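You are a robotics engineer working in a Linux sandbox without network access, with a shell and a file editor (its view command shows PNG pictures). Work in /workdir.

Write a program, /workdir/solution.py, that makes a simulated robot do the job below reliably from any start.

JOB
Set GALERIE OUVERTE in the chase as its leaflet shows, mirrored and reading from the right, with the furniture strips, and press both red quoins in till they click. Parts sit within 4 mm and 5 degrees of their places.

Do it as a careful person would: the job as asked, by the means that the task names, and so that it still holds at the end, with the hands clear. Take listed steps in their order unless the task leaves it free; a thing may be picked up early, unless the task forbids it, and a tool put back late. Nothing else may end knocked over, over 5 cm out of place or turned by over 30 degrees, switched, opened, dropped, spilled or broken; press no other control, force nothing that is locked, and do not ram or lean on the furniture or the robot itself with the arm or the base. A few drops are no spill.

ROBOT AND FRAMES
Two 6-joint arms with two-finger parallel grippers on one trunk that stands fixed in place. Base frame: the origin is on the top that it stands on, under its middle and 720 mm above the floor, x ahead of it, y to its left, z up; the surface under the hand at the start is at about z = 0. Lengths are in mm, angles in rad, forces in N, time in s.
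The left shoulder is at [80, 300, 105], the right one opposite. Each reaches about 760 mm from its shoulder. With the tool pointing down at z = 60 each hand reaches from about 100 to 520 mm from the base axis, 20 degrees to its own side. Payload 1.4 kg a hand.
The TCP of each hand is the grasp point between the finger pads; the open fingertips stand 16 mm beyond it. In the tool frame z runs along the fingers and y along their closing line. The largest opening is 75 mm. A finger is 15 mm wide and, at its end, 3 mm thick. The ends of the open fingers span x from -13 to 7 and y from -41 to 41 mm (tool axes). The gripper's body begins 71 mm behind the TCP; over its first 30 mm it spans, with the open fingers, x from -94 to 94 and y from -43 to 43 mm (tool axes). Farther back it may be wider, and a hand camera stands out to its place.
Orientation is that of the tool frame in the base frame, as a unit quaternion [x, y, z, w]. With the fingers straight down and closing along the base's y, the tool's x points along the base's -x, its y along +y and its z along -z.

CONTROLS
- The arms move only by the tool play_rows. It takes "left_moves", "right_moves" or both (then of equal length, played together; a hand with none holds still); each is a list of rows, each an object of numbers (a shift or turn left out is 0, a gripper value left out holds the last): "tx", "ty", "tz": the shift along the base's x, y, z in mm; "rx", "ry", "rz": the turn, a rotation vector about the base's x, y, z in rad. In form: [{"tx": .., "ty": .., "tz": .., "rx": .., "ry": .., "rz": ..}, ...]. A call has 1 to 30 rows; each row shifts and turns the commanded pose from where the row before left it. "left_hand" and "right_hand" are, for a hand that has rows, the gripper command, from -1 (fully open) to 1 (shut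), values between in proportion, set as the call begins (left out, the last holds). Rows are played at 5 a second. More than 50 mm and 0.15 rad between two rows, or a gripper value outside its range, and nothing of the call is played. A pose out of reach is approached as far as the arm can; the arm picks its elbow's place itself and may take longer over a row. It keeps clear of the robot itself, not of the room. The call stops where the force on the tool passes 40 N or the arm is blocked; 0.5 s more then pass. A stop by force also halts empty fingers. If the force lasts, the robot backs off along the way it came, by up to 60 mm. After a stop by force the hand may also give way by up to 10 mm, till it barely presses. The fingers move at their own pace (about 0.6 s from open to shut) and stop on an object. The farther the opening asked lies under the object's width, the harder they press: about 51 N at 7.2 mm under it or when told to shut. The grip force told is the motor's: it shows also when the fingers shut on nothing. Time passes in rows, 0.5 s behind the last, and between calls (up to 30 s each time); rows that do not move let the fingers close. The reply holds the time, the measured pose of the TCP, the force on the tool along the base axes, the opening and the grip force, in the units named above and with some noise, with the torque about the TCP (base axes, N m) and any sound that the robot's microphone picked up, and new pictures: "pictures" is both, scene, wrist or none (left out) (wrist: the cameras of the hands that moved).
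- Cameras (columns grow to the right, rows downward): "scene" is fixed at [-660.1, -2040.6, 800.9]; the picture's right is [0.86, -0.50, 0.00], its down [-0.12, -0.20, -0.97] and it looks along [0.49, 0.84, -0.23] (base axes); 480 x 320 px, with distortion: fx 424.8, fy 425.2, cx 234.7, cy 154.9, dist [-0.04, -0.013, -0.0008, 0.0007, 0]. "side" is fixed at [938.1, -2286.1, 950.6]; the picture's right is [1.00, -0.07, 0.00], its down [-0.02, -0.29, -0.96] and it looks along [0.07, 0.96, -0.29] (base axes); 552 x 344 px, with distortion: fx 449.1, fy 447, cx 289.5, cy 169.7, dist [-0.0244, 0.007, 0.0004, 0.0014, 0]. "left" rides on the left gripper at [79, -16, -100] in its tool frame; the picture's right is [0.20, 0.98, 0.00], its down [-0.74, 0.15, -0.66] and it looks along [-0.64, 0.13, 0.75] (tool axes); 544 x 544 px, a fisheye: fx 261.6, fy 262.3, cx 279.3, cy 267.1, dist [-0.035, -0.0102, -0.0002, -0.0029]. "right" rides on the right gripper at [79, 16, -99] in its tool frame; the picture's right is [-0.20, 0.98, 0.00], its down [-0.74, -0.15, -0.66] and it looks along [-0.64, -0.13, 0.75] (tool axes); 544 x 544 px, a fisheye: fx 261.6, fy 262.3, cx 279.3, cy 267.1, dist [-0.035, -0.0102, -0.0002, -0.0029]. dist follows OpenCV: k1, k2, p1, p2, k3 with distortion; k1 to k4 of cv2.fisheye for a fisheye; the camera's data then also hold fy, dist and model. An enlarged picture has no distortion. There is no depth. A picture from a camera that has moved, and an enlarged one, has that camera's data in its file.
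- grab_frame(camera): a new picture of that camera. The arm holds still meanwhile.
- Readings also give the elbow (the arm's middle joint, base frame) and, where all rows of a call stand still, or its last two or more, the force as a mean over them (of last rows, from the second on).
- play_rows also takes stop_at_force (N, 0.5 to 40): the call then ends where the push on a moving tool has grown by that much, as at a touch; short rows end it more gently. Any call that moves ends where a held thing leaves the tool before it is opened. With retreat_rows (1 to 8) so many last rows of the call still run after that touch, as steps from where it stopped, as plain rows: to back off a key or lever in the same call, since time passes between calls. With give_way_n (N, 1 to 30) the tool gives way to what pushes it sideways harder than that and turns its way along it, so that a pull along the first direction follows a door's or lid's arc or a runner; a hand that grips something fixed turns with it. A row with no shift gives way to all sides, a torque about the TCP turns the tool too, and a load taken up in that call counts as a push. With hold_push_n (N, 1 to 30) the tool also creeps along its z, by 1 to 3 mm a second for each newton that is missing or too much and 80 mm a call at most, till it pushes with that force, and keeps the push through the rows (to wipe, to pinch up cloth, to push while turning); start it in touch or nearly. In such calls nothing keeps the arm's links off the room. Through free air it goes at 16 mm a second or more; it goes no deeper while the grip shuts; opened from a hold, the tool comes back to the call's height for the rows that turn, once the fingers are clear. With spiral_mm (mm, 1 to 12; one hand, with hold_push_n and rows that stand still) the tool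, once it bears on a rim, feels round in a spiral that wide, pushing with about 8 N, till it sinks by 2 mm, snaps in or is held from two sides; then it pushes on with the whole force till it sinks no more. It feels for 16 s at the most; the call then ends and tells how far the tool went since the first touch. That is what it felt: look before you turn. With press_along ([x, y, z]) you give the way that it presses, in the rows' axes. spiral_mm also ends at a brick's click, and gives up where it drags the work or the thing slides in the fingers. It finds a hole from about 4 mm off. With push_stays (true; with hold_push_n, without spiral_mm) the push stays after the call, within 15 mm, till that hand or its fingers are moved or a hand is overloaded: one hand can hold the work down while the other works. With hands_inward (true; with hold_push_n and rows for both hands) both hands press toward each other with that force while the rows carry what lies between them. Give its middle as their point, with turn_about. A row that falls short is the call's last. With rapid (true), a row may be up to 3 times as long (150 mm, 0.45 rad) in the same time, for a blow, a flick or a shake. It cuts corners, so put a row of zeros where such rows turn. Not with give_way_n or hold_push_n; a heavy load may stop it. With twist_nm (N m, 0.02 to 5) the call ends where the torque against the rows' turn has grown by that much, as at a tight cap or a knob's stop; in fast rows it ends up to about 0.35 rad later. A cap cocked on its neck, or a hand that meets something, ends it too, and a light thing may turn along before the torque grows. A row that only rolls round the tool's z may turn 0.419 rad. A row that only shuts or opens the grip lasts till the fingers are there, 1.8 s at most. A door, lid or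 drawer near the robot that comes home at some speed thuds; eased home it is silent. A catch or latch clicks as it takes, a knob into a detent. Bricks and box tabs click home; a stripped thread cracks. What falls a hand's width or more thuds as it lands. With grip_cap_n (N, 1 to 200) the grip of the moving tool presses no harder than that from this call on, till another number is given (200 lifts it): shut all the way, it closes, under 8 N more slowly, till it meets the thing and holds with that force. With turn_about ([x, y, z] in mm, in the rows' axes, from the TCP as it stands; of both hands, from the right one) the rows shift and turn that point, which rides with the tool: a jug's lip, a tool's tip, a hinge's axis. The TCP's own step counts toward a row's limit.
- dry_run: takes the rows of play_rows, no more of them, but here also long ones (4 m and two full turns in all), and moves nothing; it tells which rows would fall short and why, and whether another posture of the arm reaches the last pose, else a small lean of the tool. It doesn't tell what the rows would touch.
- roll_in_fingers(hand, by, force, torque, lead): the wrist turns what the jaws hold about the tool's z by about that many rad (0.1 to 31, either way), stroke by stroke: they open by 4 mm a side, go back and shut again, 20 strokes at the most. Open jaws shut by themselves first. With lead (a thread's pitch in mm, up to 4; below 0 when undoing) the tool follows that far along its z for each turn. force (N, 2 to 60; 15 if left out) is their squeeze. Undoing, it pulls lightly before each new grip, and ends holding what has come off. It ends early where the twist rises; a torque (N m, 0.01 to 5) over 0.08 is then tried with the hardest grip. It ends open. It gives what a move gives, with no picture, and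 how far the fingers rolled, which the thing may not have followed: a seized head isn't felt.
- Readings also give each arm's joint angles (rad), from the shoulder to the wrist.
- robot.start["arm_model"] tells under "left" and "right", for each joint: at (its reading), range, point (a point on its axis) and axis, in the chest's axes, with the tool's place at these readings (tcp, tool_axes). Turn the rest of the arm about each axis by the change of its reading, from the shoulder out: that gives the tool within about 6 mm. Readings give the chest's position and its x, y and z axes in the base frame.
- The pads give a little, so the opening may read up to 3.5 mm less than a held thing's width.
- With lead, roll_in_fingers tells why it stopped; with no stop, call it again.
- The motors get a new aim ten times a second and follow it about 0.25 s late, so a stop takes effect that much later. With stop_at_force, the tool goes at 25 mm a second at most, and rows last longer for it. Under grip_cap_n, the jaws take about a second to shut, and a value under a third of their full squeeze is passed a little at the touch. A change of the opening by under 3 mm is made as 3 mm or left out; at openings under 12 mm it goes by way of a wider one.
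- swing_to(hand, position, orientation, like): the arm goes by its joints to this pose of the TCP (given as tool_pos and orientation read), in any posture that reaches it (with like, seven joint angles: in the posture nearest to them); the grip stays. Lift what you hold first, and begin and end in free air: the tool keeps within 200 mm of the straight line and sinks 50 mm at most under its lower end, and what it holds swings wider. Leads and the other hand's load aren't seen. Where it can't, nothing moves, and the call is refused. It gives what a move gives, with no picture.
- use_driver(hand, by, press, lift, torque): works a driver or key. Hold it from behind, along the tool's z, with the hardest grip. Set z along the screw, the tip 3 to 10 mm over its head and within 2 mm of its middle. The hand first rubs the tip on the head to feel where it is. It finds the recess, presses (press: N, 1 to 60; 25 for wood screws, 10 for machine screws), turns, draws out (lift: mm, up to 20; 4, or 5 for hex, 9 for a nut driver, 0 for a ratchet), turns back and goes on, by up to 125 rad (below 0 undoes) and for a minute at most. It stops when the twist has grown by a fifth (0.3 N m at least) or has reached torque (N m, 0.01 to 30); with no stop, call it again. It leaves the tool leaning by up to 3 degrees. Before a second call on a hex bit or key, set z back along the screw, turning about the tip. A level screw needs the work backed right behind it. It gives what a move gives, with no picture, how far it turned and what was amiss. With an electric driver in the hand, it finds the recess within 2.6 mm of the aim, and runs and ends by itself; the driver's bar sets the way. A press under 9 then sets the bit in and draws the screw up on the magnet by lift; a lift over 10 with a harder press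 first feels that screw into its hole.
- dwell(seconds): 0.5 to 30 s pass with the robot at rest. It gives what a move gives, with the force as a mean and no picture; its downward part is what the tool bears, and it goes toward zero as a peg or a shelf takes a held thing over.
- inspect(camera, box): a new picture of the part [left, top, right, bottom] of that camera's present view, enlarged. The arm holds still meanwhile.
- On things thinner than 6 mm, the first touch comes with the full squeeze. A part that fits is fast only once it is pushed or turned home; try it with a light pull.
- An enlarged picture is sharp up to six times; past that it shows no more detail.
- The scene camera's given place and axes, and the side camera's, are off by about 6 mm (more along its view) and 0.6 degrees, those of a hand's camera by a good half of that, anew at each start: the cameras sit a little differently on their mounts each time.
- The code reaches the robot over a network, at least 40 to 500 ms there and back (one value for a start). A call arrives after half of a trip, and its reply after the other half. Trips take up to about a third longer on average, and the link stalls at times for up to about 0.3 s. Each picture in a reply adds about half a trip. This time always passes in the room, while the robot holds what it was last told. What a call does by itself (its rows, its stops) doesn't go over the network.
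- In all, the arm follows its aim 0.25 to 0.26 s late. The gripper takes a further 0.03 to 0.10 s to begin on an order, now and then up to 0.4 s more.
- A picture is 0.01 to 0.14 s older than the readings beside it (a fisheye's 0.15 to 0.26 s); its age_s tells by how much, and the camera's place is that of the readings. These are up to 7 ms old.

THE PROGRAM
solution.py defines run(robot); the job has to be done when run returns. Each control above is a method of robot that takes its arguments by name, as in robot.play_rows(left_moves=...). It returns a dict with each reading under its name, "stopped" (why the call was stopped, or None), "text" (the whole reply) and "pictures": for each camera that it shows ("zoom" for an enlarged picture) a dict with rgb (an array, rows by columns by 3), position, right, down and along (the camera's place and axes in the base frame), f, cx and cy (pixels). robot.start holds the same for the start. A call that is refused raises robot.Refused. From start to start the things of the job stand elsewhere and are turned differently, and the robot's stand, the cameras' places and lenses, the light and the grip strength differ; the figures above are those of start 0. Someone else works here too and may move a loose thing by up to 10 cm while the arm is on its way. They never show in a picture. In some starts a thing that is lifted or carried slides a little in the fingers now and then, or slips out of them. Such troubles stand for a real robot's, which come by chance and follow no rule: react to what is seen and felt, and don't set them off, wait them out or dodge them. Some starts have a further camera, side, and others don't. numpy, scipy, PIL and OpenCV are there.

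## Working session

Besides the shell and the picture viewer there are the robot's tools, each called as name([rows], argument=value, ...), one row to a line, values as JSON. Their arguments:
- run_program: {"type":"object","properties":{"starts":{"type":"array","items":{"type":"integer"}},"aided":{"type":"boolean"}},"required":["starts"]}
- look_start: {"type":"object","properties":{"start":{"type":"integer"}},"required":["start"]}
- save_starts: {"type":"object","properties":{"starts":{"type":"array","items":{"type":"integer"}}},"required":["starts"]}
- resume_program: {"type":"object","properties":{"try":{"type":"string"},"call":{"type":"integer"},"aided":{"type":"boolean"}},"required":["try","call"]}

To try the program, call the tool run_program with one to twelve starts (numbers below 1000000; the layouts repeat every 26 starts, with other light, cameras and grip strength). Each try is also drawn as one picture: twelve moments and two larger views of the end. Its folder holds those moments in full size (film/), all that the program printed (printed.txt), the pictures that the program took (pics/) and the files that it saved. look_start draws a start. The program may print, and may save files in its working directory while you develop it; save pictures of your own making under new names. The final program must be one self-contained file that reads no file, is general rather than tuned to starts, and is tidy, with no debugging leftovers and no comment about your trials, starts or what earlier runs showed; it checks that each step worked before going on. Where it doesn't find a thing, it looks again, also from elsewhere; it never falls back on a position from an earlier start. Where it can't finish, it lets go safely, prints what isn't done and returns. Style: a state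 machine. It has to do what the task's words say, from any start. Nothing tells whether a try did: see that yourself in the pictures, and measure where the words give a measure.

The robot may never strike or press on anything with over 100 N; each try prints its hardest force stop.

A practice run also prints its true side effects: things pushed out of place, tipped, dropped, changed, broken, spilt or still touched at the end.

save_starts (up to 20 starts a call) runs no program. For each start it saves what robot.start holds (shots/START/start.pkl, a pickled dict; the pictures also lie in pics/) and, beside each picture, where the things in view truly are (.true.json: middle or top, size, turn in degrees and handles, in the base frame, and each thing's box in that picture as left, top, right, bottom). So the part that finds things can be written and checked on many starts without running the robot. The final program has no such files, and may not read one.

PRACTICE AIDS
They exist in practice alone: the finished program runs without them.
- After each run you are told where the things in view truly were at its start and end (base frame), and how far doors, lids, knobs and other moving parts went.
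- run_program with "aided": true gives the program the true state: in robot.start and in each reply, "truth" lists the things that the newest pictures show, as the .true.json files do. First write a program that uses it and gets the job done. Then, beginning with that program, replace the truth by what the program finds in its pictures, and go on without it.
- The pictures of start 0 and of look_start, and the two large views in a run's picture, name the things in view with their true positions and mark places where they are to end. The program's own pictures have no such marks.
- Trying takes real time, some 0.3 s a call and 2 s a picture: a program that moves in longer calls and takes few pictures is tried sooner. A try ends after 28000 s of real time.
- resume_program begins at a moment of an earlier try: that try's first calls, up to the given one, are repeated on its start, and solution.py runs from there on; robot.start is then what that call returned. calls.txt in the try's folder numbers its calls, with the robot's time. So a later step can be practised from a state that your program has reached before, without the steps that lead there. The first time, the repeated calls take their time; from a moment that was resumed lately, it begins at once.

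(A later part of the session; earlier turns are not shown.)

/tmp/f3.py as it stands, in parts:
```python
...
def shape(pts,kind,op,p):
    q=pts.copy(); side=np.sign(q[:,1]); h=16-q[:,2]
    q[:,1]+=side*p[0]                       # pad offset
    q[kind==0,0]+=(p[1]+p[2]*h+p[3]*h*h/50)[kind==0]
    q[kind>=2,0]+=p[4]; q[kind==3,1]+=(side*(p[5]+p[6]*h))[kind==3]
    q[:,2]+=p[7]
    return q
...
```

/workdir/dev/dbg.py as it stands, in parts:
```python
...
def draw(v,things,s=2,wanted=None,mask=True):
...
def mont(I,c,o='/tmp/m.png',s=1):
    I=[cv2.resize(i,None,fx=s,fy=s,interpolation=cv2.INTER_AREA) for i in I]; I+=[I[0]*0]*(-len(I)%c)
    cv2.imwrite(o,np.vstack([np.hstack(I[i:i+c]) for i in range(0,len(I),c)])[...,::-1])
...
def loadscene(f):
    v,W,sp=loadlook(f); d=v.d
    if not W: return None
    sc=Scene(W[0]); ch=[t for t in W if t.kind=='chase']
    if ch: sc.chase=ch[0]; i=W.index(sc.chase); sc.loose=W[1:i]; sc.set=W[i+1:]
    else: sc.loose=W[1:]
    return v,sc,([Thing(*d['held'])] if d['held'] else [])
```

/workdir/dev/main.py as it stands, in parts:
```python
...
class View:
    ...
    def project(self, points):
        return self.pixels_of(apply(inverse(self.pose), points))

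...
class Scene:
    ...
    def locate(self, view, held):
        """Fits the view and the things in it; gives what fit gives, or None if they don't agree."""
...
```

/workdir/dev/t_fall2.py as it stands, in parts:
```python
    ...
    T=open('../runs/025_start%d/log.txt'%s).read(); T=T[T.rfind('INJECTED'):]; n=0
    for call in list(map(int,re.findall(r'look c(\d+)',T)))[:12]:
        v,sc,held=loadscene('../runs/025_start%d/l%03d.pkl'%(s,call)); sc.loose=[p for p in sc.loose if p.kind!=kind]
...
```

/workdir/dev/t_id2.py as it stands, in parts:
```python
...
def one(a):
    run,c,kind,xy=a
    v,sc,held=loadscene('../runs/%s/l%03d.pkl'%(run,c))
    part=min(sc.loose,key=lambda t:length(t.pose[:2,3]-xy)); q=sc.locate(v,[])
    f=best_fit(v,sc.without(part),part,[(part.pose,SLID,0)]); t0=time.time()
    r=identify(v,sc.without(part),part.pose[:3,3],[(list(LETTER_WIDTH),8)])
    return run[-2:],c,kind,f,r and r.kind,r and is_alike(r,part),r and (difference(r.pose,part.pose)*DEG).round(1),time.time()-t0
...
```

run_program(starts=[10,11,12,13])

```text
start 10: the program ran to its end; ended at 488 s after 259 calls; force stops 0; side effects: none; picture: runs/026_start10/film.png
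truly, at the start (base frame, mm): iron chase middle [302.0, -146.0, 20.0], turned -90.0 degrees; letter g block middle [244.0, -377.0, 24.0], turned -93.0 degrees; letter a block middle [319.0, 219.0, 24.0], turned -90.0 degrees; letter l block middle [324.0, -376.0, 24.0], turned -87.0 degrees; letter e block middle [404.0, -375.0, 24.0], turned -91.0 degrees; letter r block middle [239.0, 218.0, 24.0], turned -88.0 degrees; letter i block middle [244.0, -437.0, 24.0], turned -92.0 degrees; letter e block middle [398.0, 285.0, 24.0], turned -89.0 degrees; long furniture strip middle [435.0, 65.0, 20.0], turned -90.0 degrees; letter o block middle [323.0, -316.0, 24.0], turned -92.0 degrees; letter u block middle [399.0, 220.0, 24.0], turned -89.0 degrees; letter v block middle [238.0, 283.0, 24.0], turned -93.0 degrees; letter e block middle [318.0, 284.0, 24.0], turned -90.0 degrees; letter r block middle [403.0, -315.0, 24.0], turned -87.0 degrees; letter t block middle [243.0, -317.0, 24.0], turned -91.0 degrees; letter e block middle [324.0, -436.0, 24.0], turned -88.0 degrees
truly, at the end (base frame, mm): iron chase middle [302.0, -146.0, 20.0], turned -90.0 degrees; letter g block middle [350.0, -216.0, 27.0], turned -90.0 degrees; letter a block middle [350.0, -184.0, 27.0], turned -90.0 degrees; letter l block middle [350.0, -155.0, 27.0], turned -90.0 degrees; letter e block middle [374.0, -289.0, 33.0], turned -17.0 degrees; letter r block middle [239.0, 218.0, 24.0], turned -88.0 degrees; letter i block middle [244.0, -437.0, 24.0], turned -92.0 degrees; letter e block middle [398.0, 285.0, 24.0], turned -89.0 degrees; long furniture strip middle [435.0, 65.0, 20.0], turned -90.0 degrees; letter o block middle [316.0, -325.0, 24.0], turned -93.0 degrees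; letter u block middle [399.0, 220.0, 24.0], turned -89.0 degrees; letter v block middle [238.0, 283.0, 24.0], turned -93.0 degrees; letter e block middle [318.0, 284.0, 24.0], turned -90.0 degrees; letter r block middle [405.0, -316.0, 24.0], turned -84.0 degrees; letter t block middle [243.0, -317.0, 24.0], turned -91.0 degrees; letter e block middle [350.0, -130.0, 27.0], turned -90.0 degrees
['part 6 (R) is not set', 'part 7 (I) is not set', 'part 8 (E) is not set'] t 488

start 11: the program ran to its end; ended at 879 s after 363 calls; force stops 0; side effects: none; picture: runs/026_start11/film.png
truly, at the start (base frame, mm): iron chase middle [292.0, -124.0, 20.0], turned -88.0 degrees; letter g block middle [239.0, -355.0, 24.0], turned -91.0 degrees; letter a block middle [302.0, 242.0, 24.0], turned -88.0 degrees; letter l block middle [319.0, -353.0, 24.0], turned -85.0 degrees; letter e block middle [399.0, -351.0, 24.0], turned -89.0 degrees; letter r block middle [222.0, 240.0, 24.0], turned -86.0 degrees; letter i block middle [241.0, -415.0, 24.0], turned -90.0 degrees; letter e block middle [380.0, 309.0, 24.0], turned -87.0 degrees; long furniture strip middle [421.0, 90.0, 20.0], turned -88.0 degrees; letter o block middle [317.0, -293.0, 24.0], turned -90.0 degrees; letter u block middle [382.0, 244.0, 24.0], turned -87.0 degrees; letter v block middle [220.0, 305.0, 24.0], turned -91.0 degrees; letter e block middle [300.0, 307.0, 24.0], turned -88.0 degrees; letter r block middle [397.0, -291.0, 24.0], turned -85.0 degrees; letter t block middle [237.0, -295.0, 24.0], turned -89.0 degrees; letter e block middle [321.0, -413.0, 24.0], turned -86.0 degrees
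truly, at the end (base frame, mm): iron chase middle [292.0, -124.0, 20.0], turned -88.0 degrees; letter g block middle [342.0, -192.0, 27.0], turned -88.0 degrees; letter a block middle [341.0, -160.0, 27.0], turned -88.0 degrees; letter l block middle [340.0, -131.0, 27.0], turned -88.0 degrees; letter e block middle [340.0, -106.0, 27.0], turned -88.0 degrees; letter r block middle [222.0, 240.0, 24.0], turned -86.0 degrees; letter i block middle [241.0, -415.0, 24.0], turned -90.0 degrees; long furniture strip middle [422.0, 90.0, 20.0], turned -88.0 degrees; letter o block middle [316.0, -298.0, 24.0], turned -99.0 degrees; letter u block middle [382.0, 244.0, 24.0], turned -87.0 degrees; letter v block middle [220.0, 305.0, 24.0], turned -91.0 degrees; letter e block middle [300.0, 307.0, 24.0], turned -88.0 degrees; letter r block middle [398.0, -294.0, 24.0], turned -79.0 degrees; letter t block middle [237.0, -295.0, 24.0], turned -89.0 degrees; letter e block middle [325.0, -353.0, 33.0], turned 13.0 degrees; long furniture strip middle [428.0, -140.0, 20.0], turned -88.0 degrees
['part 6 (R) is not set', 'part 7 (I) is not set', 'part 8 (E) is not set'] t 878

start 12: the program ran to its end; ended at 739 s after 356 calls; force stops 0; side effects: none; picture: runs/026_start12/film.png
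truly, at the start (base frame, mm): iron chase middle [276.0, -151.0, 20.0], turned -92.0 degrees; letter g block middle [208.0, -379.0, 24.0], turned -95.0 degrees; letter a block middle [308.0, 213.0, 24.0], turned -92.0 degrees; letter l block middle [288.0, -382.0, 24.0], turned -89.0 degrees; letter e block middle [368.0, -384.0, 24.0], turned -93.0 degrees; letter r block middle [228.0, 216.0, 24.0], turned -90.0 degrees; letter i block middle [206.0, -439.0, 24.0], turned -94.0 degrees; letter e block middle [390.0, 275.0, 24.0], turned -91.0 degrees; long furniture strip middle [417.0, 54.0, 20.0], turned -92.0 degrees; letter o block middle [290.0, -322.0, 24.0], turned -94.0 degrees; letter u block middle [387.0, 210.0, 24.0], turned -91.0 degrees; letter v block middle [230.0, 281.0, 24.0], turned -95.0 degrees; letter e block middle [310.0, 278.0, 24.0], turned -92.0 degrees; letter r block middle [370.0, -324.0, 24.0], turned -89.0 degrees; letter t block middle [210.0, -319.0, 24.0], turned -93.0 degrees; letter e block middle [286.0, -442.0, 24.0], turned -90.0 degrees
truly, at the end (base frame, mm): iron chase middle [276.0, -151.0, 20.0], turned -92.0 degrees; letter g block middle [321.0, -223.0, 27.0], turned -92.0 degrees; letter a block middle [322.0, -191.0, 27.0], turned -92.0 degrees; letter l block middle [323.0, -162.0, 27.0], turned -92.0 degrees; letter e block middle [385.0, -245.0, 33.0], turned -85.0 degrees; letter r block middle [228.0, 216.0, 24.0], turned -90.0 degrees; letter i block middle [206.0, -439.0, 24.0], turned -94.0 degrees; letter e block middle [390.0, 275.0, 24.0], turned -91.0 degrees; long furniture strip middle [418.0, 54.0, 20.0], turned -92.0 degrees; letter o block middle [292.0, -323.0, 24.0], turned -94.0 degrees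; letter u block middle [387.0, 210.0, 24.0], turned -91.0 degrees; letter v block middle [230.0, 281.0, 24.0], turned -95.0 degrees; letter e block middle [310.0, 278.0, 24.0], turned -92.0 degrees; letter r block middle [370.0, -324.0, 24.0], turned -89.0 degrees; letter t block middle [210.0, -319.0, 24.0], turned -93.0 degrees; letter e block middle [324.0, -137.0, 27.0], turned -92.0 degrees
['part 6 (R) is not set', 'part 7 (I) is not set', 'part 8 (E) is not set'] t 738

start 13: the program ran to its end; ended at 739 s after 283 calls; force stops 0; side effects: none; picture: runs/026_start13/film.png
truly, at the start (base frame, mm): iron chase middle [297.0, -119.0, 20.0], turned -88.0 degrees; letter g block middle [243.0, -351.0, 24.0], turned -91.0 degrees; letter a block middle [306.0, 246.0, 24.0], turned -88.0 degrees; letter l block middle [323.0, -349.0, 24.0], turned -85.0 degrees; letter e block middle [403.0, -346.0, 24.0], turned -89.0 degrees; letter r block middle [226.0, 244.0, 24.0], turned -86.0 degrees; letter i block middle [245.0, -411.0, 24.0], turned -90.0 degrees; letter e block middle [384.0, 313.0, 24.0], turned -87.0 degrees; long furniture strip middle [425.0, 94.0, 20.0], turned -88.0 degrees; letter o block middle [321.0, -289.0, 24.0], turned -90.0 degrees; letter u block middle [386.0, 248.0, 24.0], turned -87.0 degrees; letter v block middle [224.0, 309.0, 24.0], turned -91.0 degrees; letter e block middle [304.0, 311.0, 24.0], turned -88.0 degrees; letter r block middle [401.0, -287.0, 24.0], turned -85.0 degrees; letter t block middle [241.0, -291.0, 24.0], turned -89.0 degrees; letter e block middle [325.0, -409.0, 24.0], turned -86.0 degrees
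truly, at the end (base frame, mm): iron chase middle [297.0, -120.0, 20.0], turned -88.0 degrees; letter g block middle [347.0, -188.0, 27.0], turned -88.0 degrees; letter a block middle [346.0, -156.0, 27.0], turned -88.0 degrees; letter l block middle [328.0, -372.0, 24.0], turned 61.0 degrees; letter e block middle [403.0, -346.0, 24.0], turned -89.0 degrees; letter r block middle [226.0, 244.0, 24.0], turned -86.0 degrees; letter i block middle [245.0, -411.0, 24.0], turned -90.0 degrees; letter e block middle [384.0, 313.0, 24.0], turned -87.0 degrees; long furniture strip middle [425.0, 94.0, 20.0], turned -88.0 degrees; letter o block middle [321.0, -289.0, 24.0], turned -90.0 degrees; letter u block middle [386.0, 248.0, 24.0], turned -87.0 degrees; letter v block middle [224.0, 309.0, 24.0], turned -91.0 degrees; letter e block middle [304.0, 311.0, 24.0], turned -88.0 degrees; letter r block middle [401.0, -287.0, 24.0], turned -85.0 degrees; letter t block middle [241.0, -291.0, 24.0], turned -89.0 degrees; letter e block middle [325.0, -409.0, 24.0], turned -86.0 degrees
['part 4 (L) is not set', 'part 5 (E) is not set', 'part 6 (R) is not set'] t 739
```

```bash
cd /workdir && cat > dev/dig2.sh <<'EOF'
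#!/bin/bash
for d in "$@"; do echo "=== $d"; awk '/^== CHOOSE/{c=1} c' /workdir/runs/$d/log.txt | grep -E "^[A-Z_]+:|INJECTED|NEW|GONE|!!|RESULT|== SURVEY|   route" | sed 's/  */ /g; s/array//g; s/toolyaw/ty/' | cut -c1-130; done
EOF
chmod +x dev/dig2.sh; dev/dig2.sh 026_start1{0,1,2,3}
```

```text
=== 026_start10
 route left short strip [485. 185.] ty 90 open 39 lean 0.00 tilt 0.0>0.0 ('aside', ([336., 25.]), -90) 0.9s
 INJECTED drop of short strip at about [410. 105. 69.]
PUT_ASIDE: the short strip has slipped out of the fingers
 NEW short strip [379. 122. 20.] -29 up [-0. -0. 1.]
 route left short strip [379. 122.] ty 61 open 39 lean 0.00 tilt 0.0>0.0 ('aside', ([285., 74.]), -45) 0.6s
 INJECTED drop of short strip at about [296. 80. 87.]
PUT_ASIDE: the short strip has slipped out of the fingers
 NEW short strip [282. 73. 20.] -51 up [-0. 0. 1.]
 route right short strip [282. 73.] ty 39 open 39 lean -0.00 tilt 0.0>0.0 chase 0.0s
 NEW quoin [ 474. -315. 21.] 0 up [ 0. -0. 1.]
 route right G [ 242. -375.] ty 87 open 64 lean -0.00 tilt 0.0>0.0 chase 0.0s
 INJECTED drop of G at about [ 315. -254. 91.]
SET: the G has slipped out of the fingers
 NEW O [ 321. -329. 23.] -3 up [-0. -0. 1.]
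 GONE O [ 322. -315. 12.] [80.22 0.29 0.25]
== SURVEY c95 t173 ('G', 1)
 NEW G [ 323. -283. 27.] -37 up [-0. 1. 0.]
 route right G [ 324. -272.] ty -93 open 64 lean 0.55 tilt 1.6>0.3 ('aside', ([ 236., -372.]), 0) 0.2s
 INJECTED drop of G at about [ 310. -305. 99.]
PUT_ASIDE: the G has slipped out of the fingers
 NEW G [ 309. -291. 23.] -4 up [ 0. -0. 1.]
 route right G [ 309. -291.] ty 86 open 64 lean -0.00 tilt 0.0>0.0 chase 0.0s
 route left A [321. 221.] ty 90 open 64 lean 0.00 tilt 0.0>0.0 ('aside', ([310., 50.]), -45) 0.5s
 INJECTED drop of A at about [316. 152. 87.]
PUT_ASIDE: the A has slipped out of the fingers
 NEW A [310. 135. 24.] -16 up [ 0. -0. 1.]
 route left A [310. 135.] ty 74 open 64 lean -0.00 tilt 0.0>0.0 ('aside', ([310., 50.]), -45) 0.2s
 route right A [310. 49.] ty 45 open 64 lean -0.00 tilt 0.0>0.0 chase 0.0s
 route right L [ 321. -375.] ty 93 open 64 lean -0.00 tilt 0.0>0.0 chase 0.0s
 INJECTED drop of L at about [ 322. -355. 88.]
SET: the L has slipped out of the fingers
 NEW L [ 306. -357. 46.] -175 up [ 0.3 -0.6 -0.7]
 route right L [ 302. -364.] ty 81 open 64 lean 0.00 tilt 2.4>1.7 ('aside', ([ 225., -376.]), 90) 0.2s
PICK: the L is not where it was
 NEW L [ 320. -378. 23.] 4 up [-0. -0. 1.]
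 route right L [ 320. -378.] ty 94 open 64 lean -0.00 tilt 0.0>0.0 chase 0.0s
 route right E [ 403. -374.] ty 89 open 64 lean -0.00 tilt 0.0>0.0 chase 0.0s
 INJECTED drop of E at about [ 391. -330. 87.]
SET: the E has slipped out of the fingers
 NEW E [ 397. -371. 23.] -5 up [0. 0. 1.]
 route right E [ 397. -371.] ty 85 open 64 lean -0.00 tilt 0.0>0.0 chase 0.0s
 INJECTED drop of E at about [ 379. -297. 88.]
SET: the E has slipped out of the fingers
 NEW E [ 373. -288. 33.] 73 up [ 1. -0. -0.]
 route right E [ 322. -435.] ty 92 open 64 lean -0.00 tilt 0.0>0.0 chase 0.0s
RESULT ['part 6 (R) is not set', 'part 7 (I) is not set', 'part 8 (E) is not set', 'part 9 (long strip) is not set', 'part 10 (O) 
=== 026_start11
== SURVEY c21 t64 ('short strip', 0)
 NEW quoin [ 469. -291. 21.] 1 up [ 0. -0. 1.]
 NEW short strip [471. 209. 20.] 1 up [-0. 0. 1.]
 route left short strip [471. 209.] ty -89 open 39 lean 0.00 tilt 0.0>0.0 ('aside', ([325., 45.]), 90) 0.1s
 INJECTED drop of short strip at about [426. 159. 66.]
PUT_ASIDE: the short strip has slipped out of the fingers
 NEW short strip [424. 159. 36.] 34 up [-0. -0. 1.]
 route left short strip [424. 159.] ty -56 open 39 lean 0.00 tilt 0.0>0.0 ('aside', ([325., 45.]), 90) 0.1s
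 INJECTED drop of short strip at about [413. 148. 65.]
PUT_ASIDE: the short strip has slipped out of the fingers
 NEW short strip [383. 134. 20.] 14 up [0. 0. 1.]
 route left short strip [383. 134.] ty -76 open 39 lean -0.00 tilt 0.0>0.0 ('aside', ([325., 45.]), 90) 0.1s
 route right short strip [325. 45.] ty -0 open 39 lean -0.00 tilt 0.0>0.0 chase 0.0s
 route right G [ 238. -357.] ty 88 open 64 lean -0.00 tilt 0.0>0.0 chase 0.0s
 INJECTED drop of G at about [ 329. -199. 89.]
SET: the G has slipped out of the fingers
 NEW G [ 334. -170. 26.] -3 up [-0. 0. 1.]
 route right G [ 334. -170.] ty 87 open 48 lean -0.00 tilt 0.0>0.0 chase 0.0s
 INJECTED drop of G at about [ 334. -183. 89.]
SET: the G has slipped out of the fingers
 NEW G [ 334. -184. 26.] 2 up [-0. 0. 1.]
 route left A [306. 241.] ty -89 open 64 lean -0.00 tilt 0.0>0.0 ('aside', ([325., 45.]), 0) 0.1s
 INJECTED drop of A at about [310. 187. 87.]
PUT_ASIDE: the A has slipped out of the fingers
 NEW A [306. 161. 22.] -20 up [0. 0. 1.]
 route left A [307. 161.] ty 70 open 64 lean 0.00 tilt 0.0>0.0 ('aside', ([274., 69.]), -45) 0.4s
 INJECTED drop of A at about [282. 91. 89.]
PUT_ASIDE: the A has slipped out of the fingers
 NEW A [310. 93. 22.] -17 up [-0. -0. 1.]
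 route left A [310. 93.] ty 73 open 64 lean 0.00 tilt 0.0>0.0 ('aside', ([274., 69.]), -45) 0.3s
 route right A [273. 69.] ty 45 open 64 lean -0.00 tilt 0.0>0.0 chase 0.0s
 route right L [ 319. -355.] ty 94 open 64 lean -0.00 tilt 0.0>0.0 chase 0.0s
 INJECTED drop of L at about [ 333. -133. 69.]
SET: the L has slipped out of the fingers
 NEW L [ 329. -119. 26.] 4 up [-0. 0. 1.]
 route right L [ 329. -119.] ty 94 open 51 lean -0.00 tilt 0.0>0.0 chase 0.0s
 route right E [ 399. -353.] ty 90 open 64 lean -0.00 tilt 0.0>0.0 chase 0.0s
 INJECTED drop of E at about [ 355. -189. 89.]
SET: the E has slipped out of the fingers
== SURVEY c236 t459 ('E', 4)
 NEW E [ 356. -269. 24.] -55 up [ 0. -1. 0.]
 route right E [ 319. -415.] ty 93 open 64 lean -0.00 tilt 0.0>0.0 chase 0.0s
 INJECTED drop of E at about [ 325. -272. 89.]
SET: the E has slipped out of the fingers
== SURVEY c253 t510 ('E', 4)
 NEW E [ 302. -253. 25.] 87 up [-0.3 0.1 -0.9]
 route right E [ 303. -257.] ty -93 open 38 lean -0.35 tilt 2.8>1.9 ('aside', ([ 479., -162.]), 90) 0.2s
PICK: the E is not where it was
 NEW E [ 301. -256. 28.] 93 up [-0.5 0.1 -0.8]
 route right E [ 302. -262.] ty 93 open 33 lean 0.00 tilt 2.6>1.9 ('aside', ([ 297., -355.]), 0) 0.2s
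PICK: the E is not where it was
 NEW E [ 301. -255. 27.] 81 up [-0.1 0.2 -1. ]
 route right E [ 303. -257.] ty -99 open 38 lean 0.55 tilt 2.9>1.9 ('aside', ([ 308., -344.]), 90) 0.3s
PICK: the E reads otherwise from close by
 route right E [ 290. -259.] ty 93 open 37 lean 0.00 tilt 1.6>1.6 ('aside', ([ 480., -190.]), 90) 0.5s
 GONE E [ 290. -259. 33.] [37.92 0.15 0.14]
PICK: the E is not where it was
 NEW E [ 301. -256. 28.] 94 up [-0.5 0.1 -0.8]
 route right E [ 302. -262.] ty 94 open 33 lean -0.00 tilt 2.6>1.9 ('aside', ([ 297., -355.]), 0) 0.2s
PICK: the E is not where it was
 NEW E [ 301. -253. 28.] 90 up [-0.4 0.1 -0.9]
 route right E [ 302. -257.] ty -90 open 46 lean -0.35 tilt 2.7>1.9 ('aside', ([ 479., -162.]), 90) 0.3s
PICK: the E is not where it was
 NEW E [ 300. -263. 24.] -94 up [ 0. 1. -0.]
 route right E [ 288. -263.] ty 91 open 45 lean 0.00 tilt 1.6>1.6 ('aside', ([ 308., -343.]), 0) 0.2s
PICK: the E is not where it was
 NEW E [ 302. -255. 26.] 95 up [-0.5 0.1 -0.8]
 route right E [ 304. -261.] ty -85 open 38 lean -0.35 tilt 2.6>1.7 ('aside', ([ 479., -163.]), 90) 0.3s
PICK: the E is not where it was
 NEW E [ 301. -255. 27.] 80 up [-0.1 0.2 -1. ]
 NEW O [ 318. -298. 23.] -10 up [-0. -0. 1.]
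 GONE O [ 317. -294. 12.] [65.82 0.25 0.22]
 route right E [ 303. -257.] ty -100 open 46 lean 0.55 tilt 3.0>1.9 ('aside', ([ 258., -345.]), 90) 0.4s
PICK: the E reads otherwise from close by
 route right E [ 290. -259.] ty 94 open 32 lean 0.00 tilt 1.6>1.6 ('aside', ([ 480., -190.]), 90) 0.5s
 GONE E [ 290. -259. 33.] [43.2 0.2 0.18]
PICK: the E is not where it was
 NEW E [ 301. -256. 27.] 94 up [-0.5 0.1 -0.9]
 route right E [ 303. -261.] ty 94 open 30 lean -0.00 tilt 2.6>1.9 ('aside', ([ 297., -355.]), 0) 0.2s
PICK: the E is not where it was
 NEW E [ 302. -253. 26.] 89 up [-0.3 0.1 -0.9]
 route right E [ 303. -257.] ty -91 open 46 lean -0.35 tilt 2.8>1.9 ('aside', ([ 479., -162.]), 90) 0.2s
PICK: the E reads otherwise from close by
 route right E [ 288. -265.] ty 89 open 45 lean -0.00 tilt 1.6>1.6 ('aside', ([ 329., -344.]), -70) 0.4s
 route right E [ 356. -282.] ty 85 open 48 lean 0.55 tilt 1.6>0.3 ('aside', ([ 405., -353.]), -90) 0.3s
 GONE E [ 329. -343. 33.] [42.18 0. 0. ]
== SURVEY c337 t836 ('E', 4)
 NEW E [ 325. -354. 33.] -76 up [-1. -0. -0.]
 route right E [ 411. -355.] ty -0 open 64 lean 0.00 tilt 0.0>0.0 chase 0.0s
RESULT ['part 6 (R) is not set', 'part 7 (I) is not set', 'part 8 (E) is not set', 'part 9 (long strip) is not set', 'part 10 (O) 
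=== 026_start12
== SURVEY c22 t70 ('short strip', 0)
 NEW quoin [ 445. -324. 21.] -2 up [0. 0. 1.]
 NEW short strip [473. 175. 20.] -2 up [-0. -0. 1.]
 route left short strip [473. 175.] ty 88 open 39 lean 0.00 tilt 0.0>0.0 ('aside', ([319., 20.]), -90) 0.9s
 INJECTED drop of short strip at about [391. 92. 66.]
PUT_ASIDE: the short strip has slipped out of the fingers
== SURVEY c53 t130 ('short strip', 0)
 NEW short strip [362. 114. 20.] -30 up [-0. -0. 1.]
 route left short strip [362. 114.] ty 60 open 39 lean 0.00 tilt 0.0>0.0 ('aside', ([319., 20.]), -90) 0.6s
 INJECTED drop of short strip at about [346. 77. 85.]
PUT_ASIDE: the short strip has slipped out of the fingers
 NEW short strip [367. 98. 20.] -42 up [ 0. -0. 1.]
 route left short strip [367. 98.] ty 48 open 39 lean 0.00 tilt 0.0>0.0 ('aside', ([319., 20.]), -90) 0.6s
 route right short strip [318. 20.] ty -0 open 39 lean -0.00 tilt 0.0>0.0 chase 0.0s
SET: the short strip has slid in the fingers
 route right short strip [ 462. -209.] ty -90 open 39 lean -0.00 tilt 0.0>0.0 chase 0.0s
SET: the short strip has slid in the fingers
 route right short strip [ 462. -209.] ty -90 open 39 lean -0.00 tilt 0.0>0.0 chase 0.0s
 route right G [ 212. -378.] ty 85 open 64 lean -0.00 tilt 0.0>0.0 chase 0.0s
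 route left A [309. 217.] ty 88 open 64 lean -0.00 tilt 0.0>0.0 ('aside', ([294., 46.]), -45) 0.4s
 INJECTED drop of A at about [301. 130. 88.]
PUT_ASIDE: the A has slipped out of the fingers
== SURVEY c182 t368 ('A', 2)
 NEW A [297. 85. 27.] 51 up [ 0. -1. -0.]
 route right A [302. 96.] ty -22 open 45 lean 0.00 tilt 1.6>1.6 ('aside', ([286., 37.]), -45) 5.1s
 INJECTED drop of A at about [295. 52. 89.]
PUT_ASIDE: the A has slipped out of the fingers
 NEW A [285. 77. 28.] -54 up [-0. 1. -0.]
 route right A [274. 74.] ty 12 open 64 lean 0.00 tilt 1.6>1.6 ('aside', ([286., 54.]), 45) 0.2s
 route right A [286. 54.] ty -45 open 64 lean 0.55 tilt 1.6>0.3 ('aside', ([290., 21.]), 90) 0.3s
 route right A [294. 21.] ty 0 open 64 lean 0.00 tilt 0.0>0.0 ('aside', ([294., 46.]), 45) 0.1s
 route right A [294. 46.] ty 135 open 64 lean -0.00 tilt 0.0>0.0 chase 0.0s
 route right L [ 292. -380.] ty 91 open 64 lean -0.00 tilt 0.0>0.0 chase 0.0s
 route right E [ 372. -381.] ty 88 open 64 lean -0.00 tilt 0.0>0.0 chase 0.0s
 INJECTED drop of E at about [ 343. -245. 88.]
SET: the E has slipped out of the fingers
 NEW E [ 389. -243. 33.] 5 up [-1. -0. 0.]
 route right E [ 290. -439.] ty 91 open 64 lean -0.00 tilt 0.0>0.0 chase 0.0s
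 INJECTED drop of E at about [ 304. -283. 90.]
SET: the E has slipped out of the fingers
 NEW E [ 308. -289. 26.] -165 up [-0. 1. -0.]
 route right E [ 308. -278.] ty -92 open 48 lean 0.55 tilt 1.6>0.3 ('aside', ([ 307., -376.]), 0) 0.2s
 route right E [ 308. -380.] ty 90 open 64 lean -0.00 tilt 0.0>0.0 chase 0.0s
RESULT ['part 6 (R) is not set', 'part 7 (I) is not set', 'part 8 (E) is not set', 'part 9 (long strip) is not set', 'part 10 (O) 
=== 026_start13
== SURVEY c22 t64 ('short strip', 0)
 NEW R [ 402. -294. 25.] 5 up [-0.1 -0. 1. ]
 NEW quoin [ 474. -291. 21.] 1 up [0. 0. 1.]
 NEW short strip [473. 208. 20.] 1 up [-0. -0. 1.]
 route left short strip [473. 208.] ty -89 open 39 lean -0.00 tilt 0.0>0.0 ('aside', ([328., 44.]), 90) 0.1s
 INJECTED drop of short strip at about [334. 52. 68.]
PUT_ASIDE: the short strip has slipped out of the fingers
 NEW short strip [339. 52. 20.] 86 up [0. 0. 1.]
 route right short strip [339. 52.] ty -4 open 39 lean 0.00 tilt 0.0>0.0 chase 0.0s
 route right G [ 244. -358.] ty 88 open 64 lean -0.00 tilt 0.0>0.0 chase 0.0s
 route left A [307. 239.] ty -88 open 64 lean 0.00 tilt 0.0>0.0 ('aside', ([303., 44.]), 0) 0.1s
 route right A [304. 43.] ty 90 open 64 lean -0.00 tilt 0.0>0.0 chase 0.0s
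 route right L [ 325. -355.] ty 95 open 64 lean -0.00 tilt 0.0>0.0 chase 0.0s
 INJECTED drop of L at about [ 327. -299. 89.]
SET: the L has slipped out of the fingers
== SURVEY c143 t254 ('L', 3)
 NEW L [ 329. -379. 24.] 152 up [-0. 0. -1.]
 route right L [ 329. -379.] ty 62 open 48 lean 0.55 tilt 3.1>1.9 ('aside', ([ 328., -356.]), 90) 0.2s
PICK: the L is not where it was
 NEW L [ 329. -379. 25.] -30 up [-0. -0. -1.]
 route right L [ 328. -378.] ty 60 open 51 lean 0.55 tilt 3.1>1.9 ('aside', ([ 338., -345.]), -180) 0.1s
PICK: the L is not where it was
== SURVEY c157 t292 ('L', 3)
 NEW L [ 329. -379. 24.] 151 up [-0. 0. -1.]
 route right L [ 329. -379.] ty 61 open 48 lean 0.55 tilt 3.1>1.9 ('aside', ([ 328., -356.]), 90) 0.2s
PICK: the L is not where it was
 NEW L [ 330. -378. 24.] 151 up [ 0. 0. -1.]
 route right L [ 330. -378.] ty 61 open 48 lean 0.55 tilt 3.1>1.9 ('aside', ([ 328., -356.]), 90) 0.1s
PICK: the L is not where it was
 NEW L [ 329. -379. 25.] 150 up [ 0. 0. -1.]
 route right L [ 329. -378.] ty 60 open 51 lean 0.55 tilt 3.1>1.9 ('aside', ([ 328., -356.]), 90) 0.2s
PICK: the L is not where it was
== SURVEY c175 t359 ('L', 3)
 NEW L [ 329. -379. 24.] 152 up [-0. 0. -1.]
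 route right L [ 329. -379.] ty 62 open 48 lean 0.55 tilt 3.1>1.9 ('aside', ([ 328., -356.]), 90) 0.2s
PICK: the L is not where it was
 NEW L [ 330. -378. 24.] 151 up [-0. -0. -1.]
 route right L [ 330. -378.] ty 61 open 48 lean 0.55 tilt 3.1>1.9 ('aside', ([ 328., -356.]), 90) 0.2s
PICK: the L is not where it was
 NEW L [ 330. -378. 24.] 151 up [ 0. 0. -1.]
 route right L [ 330. -378.] ty 61 open 48 lean 0.55 tilt 3.1>1.9 ('aside', ([ 328., -356.]), 90) 0.1s
PICK: the L is not where it was
== SURVEY c193 t418 ('L', 3)
 NEW L [ 329. -379. 24.] 152 up [-0. 0. -1.]
 route right L [ 329. -379.] ty 62 open 48 lean 0.55 tilt 3.1>1.9 ('aside', ([ 328., -356.]), 90) 0.1s
PICK: the L is not where it was
 NEW L [ 330. -378. 24.] -29 up [ 0. -0. -1.]
 route right L [ 330. -378.] ty 61 open 48 lean 0.55 tilt 3.1>1.9 ('aside', ([ 338., -345.]), -180) 0.1s
PICK: the L is not where it was
 NEW L [ 328. -379. 26.] 150 up [ 0. 0. -1.]
 route right L [ 328. -378.] ty 60 open 56 lean 0.55 tilt 3.1>1.9 ('aside', ([ 328., -356.]), 90) 0.1s
PICK: the L is not where it was
== SURVEY c211 t478 ('L', 3)
 NEW L [ 329. -378. 24.] 152 up [-0. 0. -1.]
 route right L [ 329. -378.] ty 62 open 48 lean 0.55 tilt 3.1>1.9 ('aside', ([ 328., -356.]), 90) 0.2s
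PICK: the L is not where it was
 NEW L [ 330. -378. 24.] -29 up [ 0. 0. -1.]
 route right L [ 330. -378.] ty 61 open 48 lean 0.55 tilt 3.1>1.9 ('aside', ([ 338., -345.]), -180) 0.1s
PICK: the L is not where it was
 NEW L [ 329. -379. 25.] -30 up [-0. -0. -1.]
 route right L [ 329. -378.] ty 60 open 51 lean 0.55 tilt 3.1>1.9 ('aside', ([ 338., -345.]), -180) 0.1s
PICK: the L is not where it was
== SURVEY c229 t539 ('L', 3)
 NEW L [ 329. -379. 24.] 152 up [-0. 0. -1.]
 route right L [ 329. -379.] ty 62 open 48 lean 0.55 tilt 3.1>1.9 ('aside', ([ 328., -356.]), 90) 0.2s
PICK: the L is not where it was
 NEW L [ 330. -378. 24.] 151 up [ 0. 0. -1.]
 route right L [ 330. -378.] ty 61 open 48 lean 0.55 tilt 3.1>1.9 ('aside', ([ 328., -356.]), 90) 0.2s
PICK: the L is not where it was
 NEW L [ 329. -379. 25.] -30 up [-0.1 -0. -1. ]
 route right L [ 329. -378.] ty 60 open 51 lean 0.55 tilt 3.1>1.9 ('aside', ([ 338., -345.]), -180) 0.1s
PICK: the L is not where it was
== SURVEY c247 t608 ('L', 3)
 NEW L [ 329. -379. 24.] 151 up [-0. 0. -1.]
 route right L [ 329. -379.] ty 61 open 48 lean 0.55 tilt 3.1>1.9 ('aside', ([ 328., -356.]), 90) 0.2s
PICK: the L is not where it was
 NEW L [ 330. -378. 24.] 151 up [ 0. 0. -1.]
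 route right L [ 330. -378.] ty 61 open 48 lean 0.55 tilt 3.1>1.9 ('aside', ([ 328., -356.]), 90) 0.2s
PICK: the L is not where it was
 NEW L [ 329. -379. 26.] -30 up [-0. -0. -1.]
 route right L [ 328. -378.] ty 60 open 51 lean 0.55 tilt 3.1>1.9 ('aside', ([ 338., -345.]), -180) 0.1s
PICK: the L is not where it was
== SURVEY c265 t674 ('L', 3)
 NEW L [ 329. -379. 24.] 152 up [-0. 0. -1.]
 route right L [ 329. -379.] ty 62 open 48 lean 0.55 tilt 3.1>1.9 ('aside', ([ 328., -356.]), 90) 0.1s
PICK: the L is not where it was
 NEW L [ 330. -378. 24.] 151 up [-0. 0. -1.]
 route right L [ 330. -378.] ty 61 open 48 lean 0.55 tilt 3.1>1.9 ('aside', ([ 328., -356.]), 90) 0.2s
PICK: the L is not where it was
 NEW L [ 329. -379. 25.] -32 up [-0.1 -0. -1. ]
 route right L [ 328. -378.] ty 58 open 51 lean 0.55 tilt 3.0>1.9 ('aside', ([ 338., -345.]), -180) 0.1s
PICK: the L is not where it was
RESULT ['part 4 (L) is not set', 'part 5 (E) is not set', 'part 6 (R) is not set', 'part 7 (I) is not set', 'part 8 (E) is not set
```

```bash
cd /workdir && grep -n -A7 "== PICK c14[0-9]" runs/026_start13/log.txt | cut -c1-170 | head -24; grep -B12 "has slid" runs/026_start12/log.txt | grep -E "held|==|slid| w " | cut -c1-170; cd dev; python3 - <<'EOF'
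from dbg import *
import re
def calls(run,after,n):
    T=open('../runs/%s/log.txt'%run).read(); T=T[T.index(after):]
    return [int(c) for c in re.findall(r'look c(\d+)',T)[:n]]
I=[]
for run,after,n,c in (('026_start13','== SURVEY c143',3,(329,-379,24)),('026_start11','== SURVEY c253',9,(301,-255,27))):
    for k in calls(run,after,n):
        v,sc,held=loadscene('../runs/%s/l%03d.pkl'%(run,k)); sc.locate(v,[])
        u=3*(543-v.project(np.array([c]))[0]).astype(int); im=draw(v,sc.things,3,None,False); im=cv2.copyMakeBorder(im,170,170,170,170,0)
        im=im[u[1]:u[1]+340,u[0]:u[0]+340].copy()
        if im.shape[:2]==(340,340): cv2.putText(im,str(k),(5,20),0,.7,(255,255,0),2); I.append(im)
mont(I,4)
EOF
```

```text
195:== PICK c149 t265 ('L', 3)
196-    travel c150(1) r err [-0.5 -0.  -0.7  0.1  0.4 -0.1] aim-rd [0.5 0.  0.6] F [ 1.3  1.1 -0.3] w 48.1
197-  look c151 n 686 0.88 innov [ 2.2  1.5 -1.4  0.2 -0.3  0. ] 0.2s low: []
198-     unsure L [0. 0. 0.] [0. 0. 0. 0. 0. 0.]
199-PICK: the L is not where it was
200-== RECOVER c151 t273 ('L', 3)
201-    travel c152(1) r err [ 0.5  0.7  1.6 -0.2 -0.1 -0.1] aim-rd [-0.5 -0.6 -1.4] F [6.1 1.6 2.5] w 75.0
202-  look c153 n 1170 0.95 innov [ 0.1  0.3 -0.8 -0.3  0.5  0.1] 4.5s low: []
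== CHOOSE c88 t204 
== PICK c88 t204 ('short strip', 0)
    travel c90(2) l err [ 1.5  1.2 -0.2  0.2 -0.1  0.4] aim-rd [-1.3 -1.1  0.2] F [ 1.1 -0.3  0.2] w 28.8
    travel c91(1) r err [-1.3 -0.1  2.5  0.3 -0.2  0.1] aim-rd [ 1.1  0.1 -2.2] F [-1.5 -2.2 -1.2] w 39.1
    creep  c94(2) r err [ 0.2  0.7 -0.4  0.1  0.   0. ] aim-rd [ 0.8 -1.8 -3.8] F [-0.4 -0.8  0. ] w 39.1
== SET c95 t216 ('short strip', 0)
    travel c97(2) r err [ 1.8  0.9  1.2 -0.1  0.1 -0.4] aim-rd [-1.6 -0.8 -1.1] F [2.1 1.1 0.5] w 14.9
     held short strip [55.5   0.89  0.86] [-2.2 -1.3  6.4 -0.   1.7  0.1]
SET: the short strip has slid in the fingers
    creep  c107(6) r err [ 0.1  0.2 -0.8 -0.  -0.1 -0.1] aim-rd [0.7 1.6 3.1] F [ 2.5  0.1 -0.4] w 14.9
== CHOOSE c109 t240 
== PICK c109 t240 ('short strip', 0)
    travel c110(1) r err [-0.2 -0.7 -1.3 -0.5  0.4 -0.2] aim-rd [0.2 0.6 1.1] F [4.5 1.3 1.2] w 38.8
    creep  c113(2) r err [-1.4 -0.3 -0.9 -0.2  0.2 -0.1] aim-rd [ 0.1  0.6 -3.6] F [ 0.2 -0.7  1.3] w 38.8
== SET c114 t247 ('short strip', 0)
    travel c116(2) r err [ 2.2 -0.1  1.  -0.1 -0.  -0.2] aim-rd [-1.9  0.  -0.9] F [1.6 1.  0. ] w 15.2
     held short strip [58.57  0.85  0.8 ] [ 0.9 -1.5  6.5 -0.1  2.1  0.1]
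SET: the short strip has slid in the fingers
```

View /tmp/m.png

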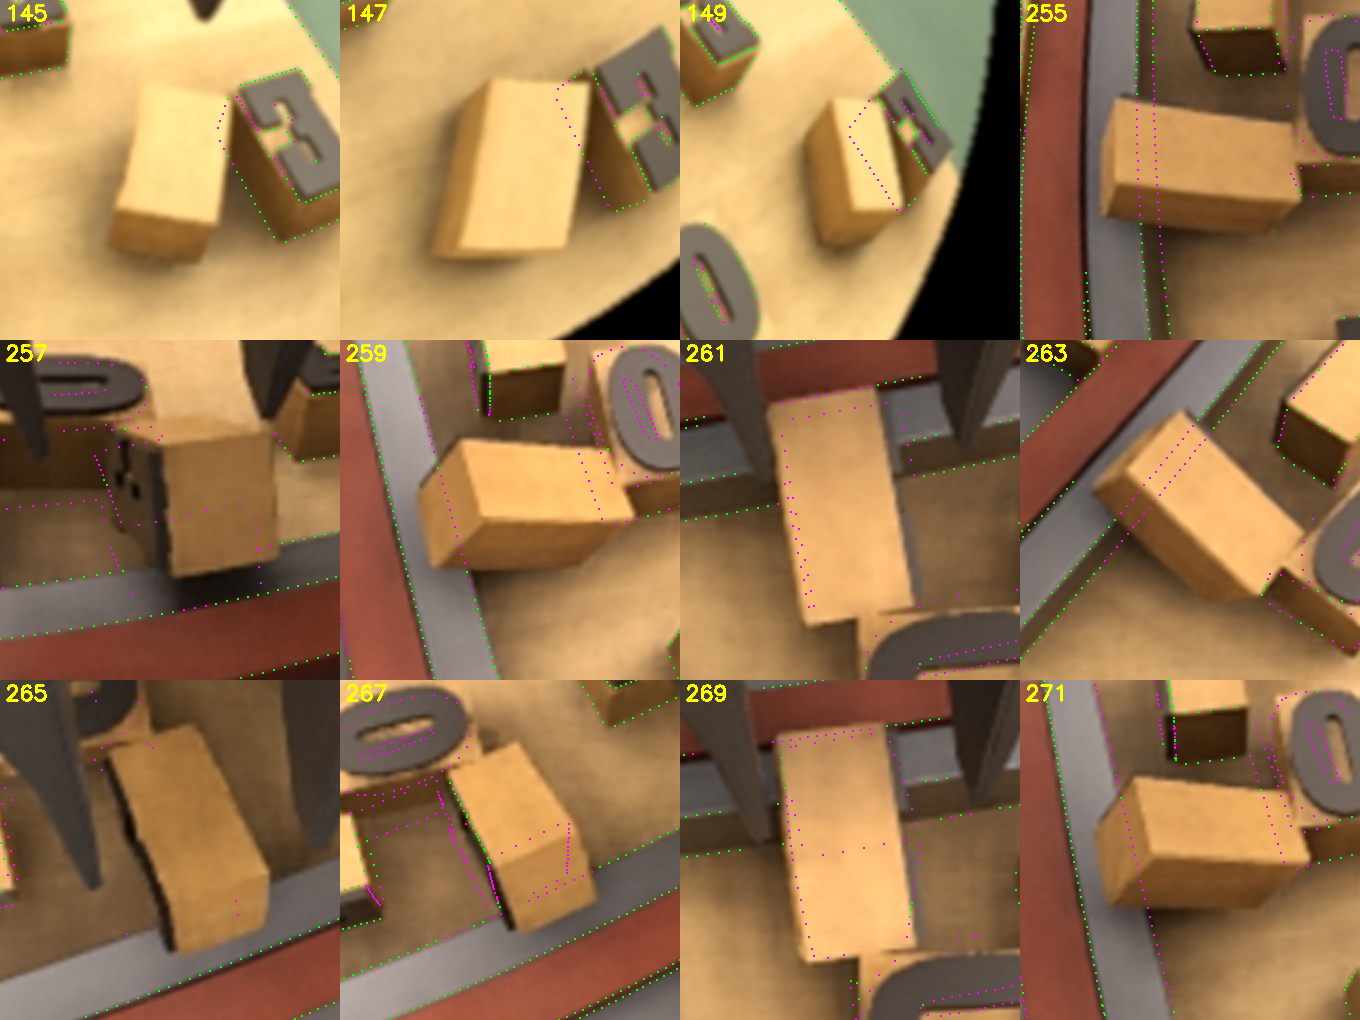

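```bash
cd /workdir && for d in runs/02[4-6]_start*; do python3 - $d <<'EOF'
import sys,re
T=open(sys.argv[1]+'/log.txt').read()
o={}
for m in re.finditer(r"== (SET|PUT_ASIDE) c\d+ t\d+ \('([^']+)', \d+\)\n +travel c\d+\(\d+\) (\w).* w ([\d.]+)",T): o.setdefault(m[2],[]).append(m[3]+m[4])
print(sys.argv[1][5:],' '.join(o.get('short strip',[])),'|',' '.join(o.get('long strip',[])),'|',' '.join(o.get('E',[])[:4]))
EOF
done
```

```text
024_start10 l16.0 r15.8 | r16.0 l16.0 r15.8 | r41.4 r41.4 l41.4 r41.4
024_start11 l16.0 r16.0 | r16.0 l16.0 r16.0 | r41.2 r41.4 l41.2 r41.2
024_start12 l15.8 r15.8 | r15.8 l15.8 r15.8 | r41.2 r41.2 l41.2 r41.2
024_start13 l16.1 r16.1 | r15.9 l16.1 r15.9 | r41.4 r41.4 l41.4 r41.4
024_start14 l16.0 r16.0 | r16.0 l16.0 r16.0 | r41.3 r41.3 l41.3 r41.3
024_start15 l15.8 r15.8 | r15.8 l15.8 r15.8 | r41.2 r41.2 l41.2 r41.2
024_start16 l15.9 r15.9 | r15.9 l15.9 r15.9 | r41.4 r41.4 r41.4 l41.4
024_start17 l16.0 r16.0 | r16.0 l16.0 r16.0 | r41.4 r41.4 l41.2 r41.4
024_start18 l15.9 r15.9 | r15.9 l15.5 l15.5 l15.5 l15.5 l15.5 l15.5 l15.5 l15.5 l15.5 l15.5 l15.5 l15.5 l15.5 l15.5 l15.5 l15.5 | r41.4 r41.4 l41.4 r41.4
024_start19 l15.7 l15.7 r15.7 | r15.7 | r41.3 r41.3
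025_start10 l16.0 l16.2 l16.0 r16.0 |  | 
025_start11 l16.0 l16.0 r16.0 r16.0 r16.0 |  | 
025_start12 l15.8 r15.8 |  | 
025_start13 l16.1 r15.9 |  | 
026_start10 r14.9 |  | r41.4
026_start11 l16.0 r16.0 |  | r22.4 r41.2 r41.2
026_start12 l14.9 r14.9 r14.9 r15.2 r15.2 r15.2 |  | r41.2 r41.2
026_start13 r16.1 |  | 
```

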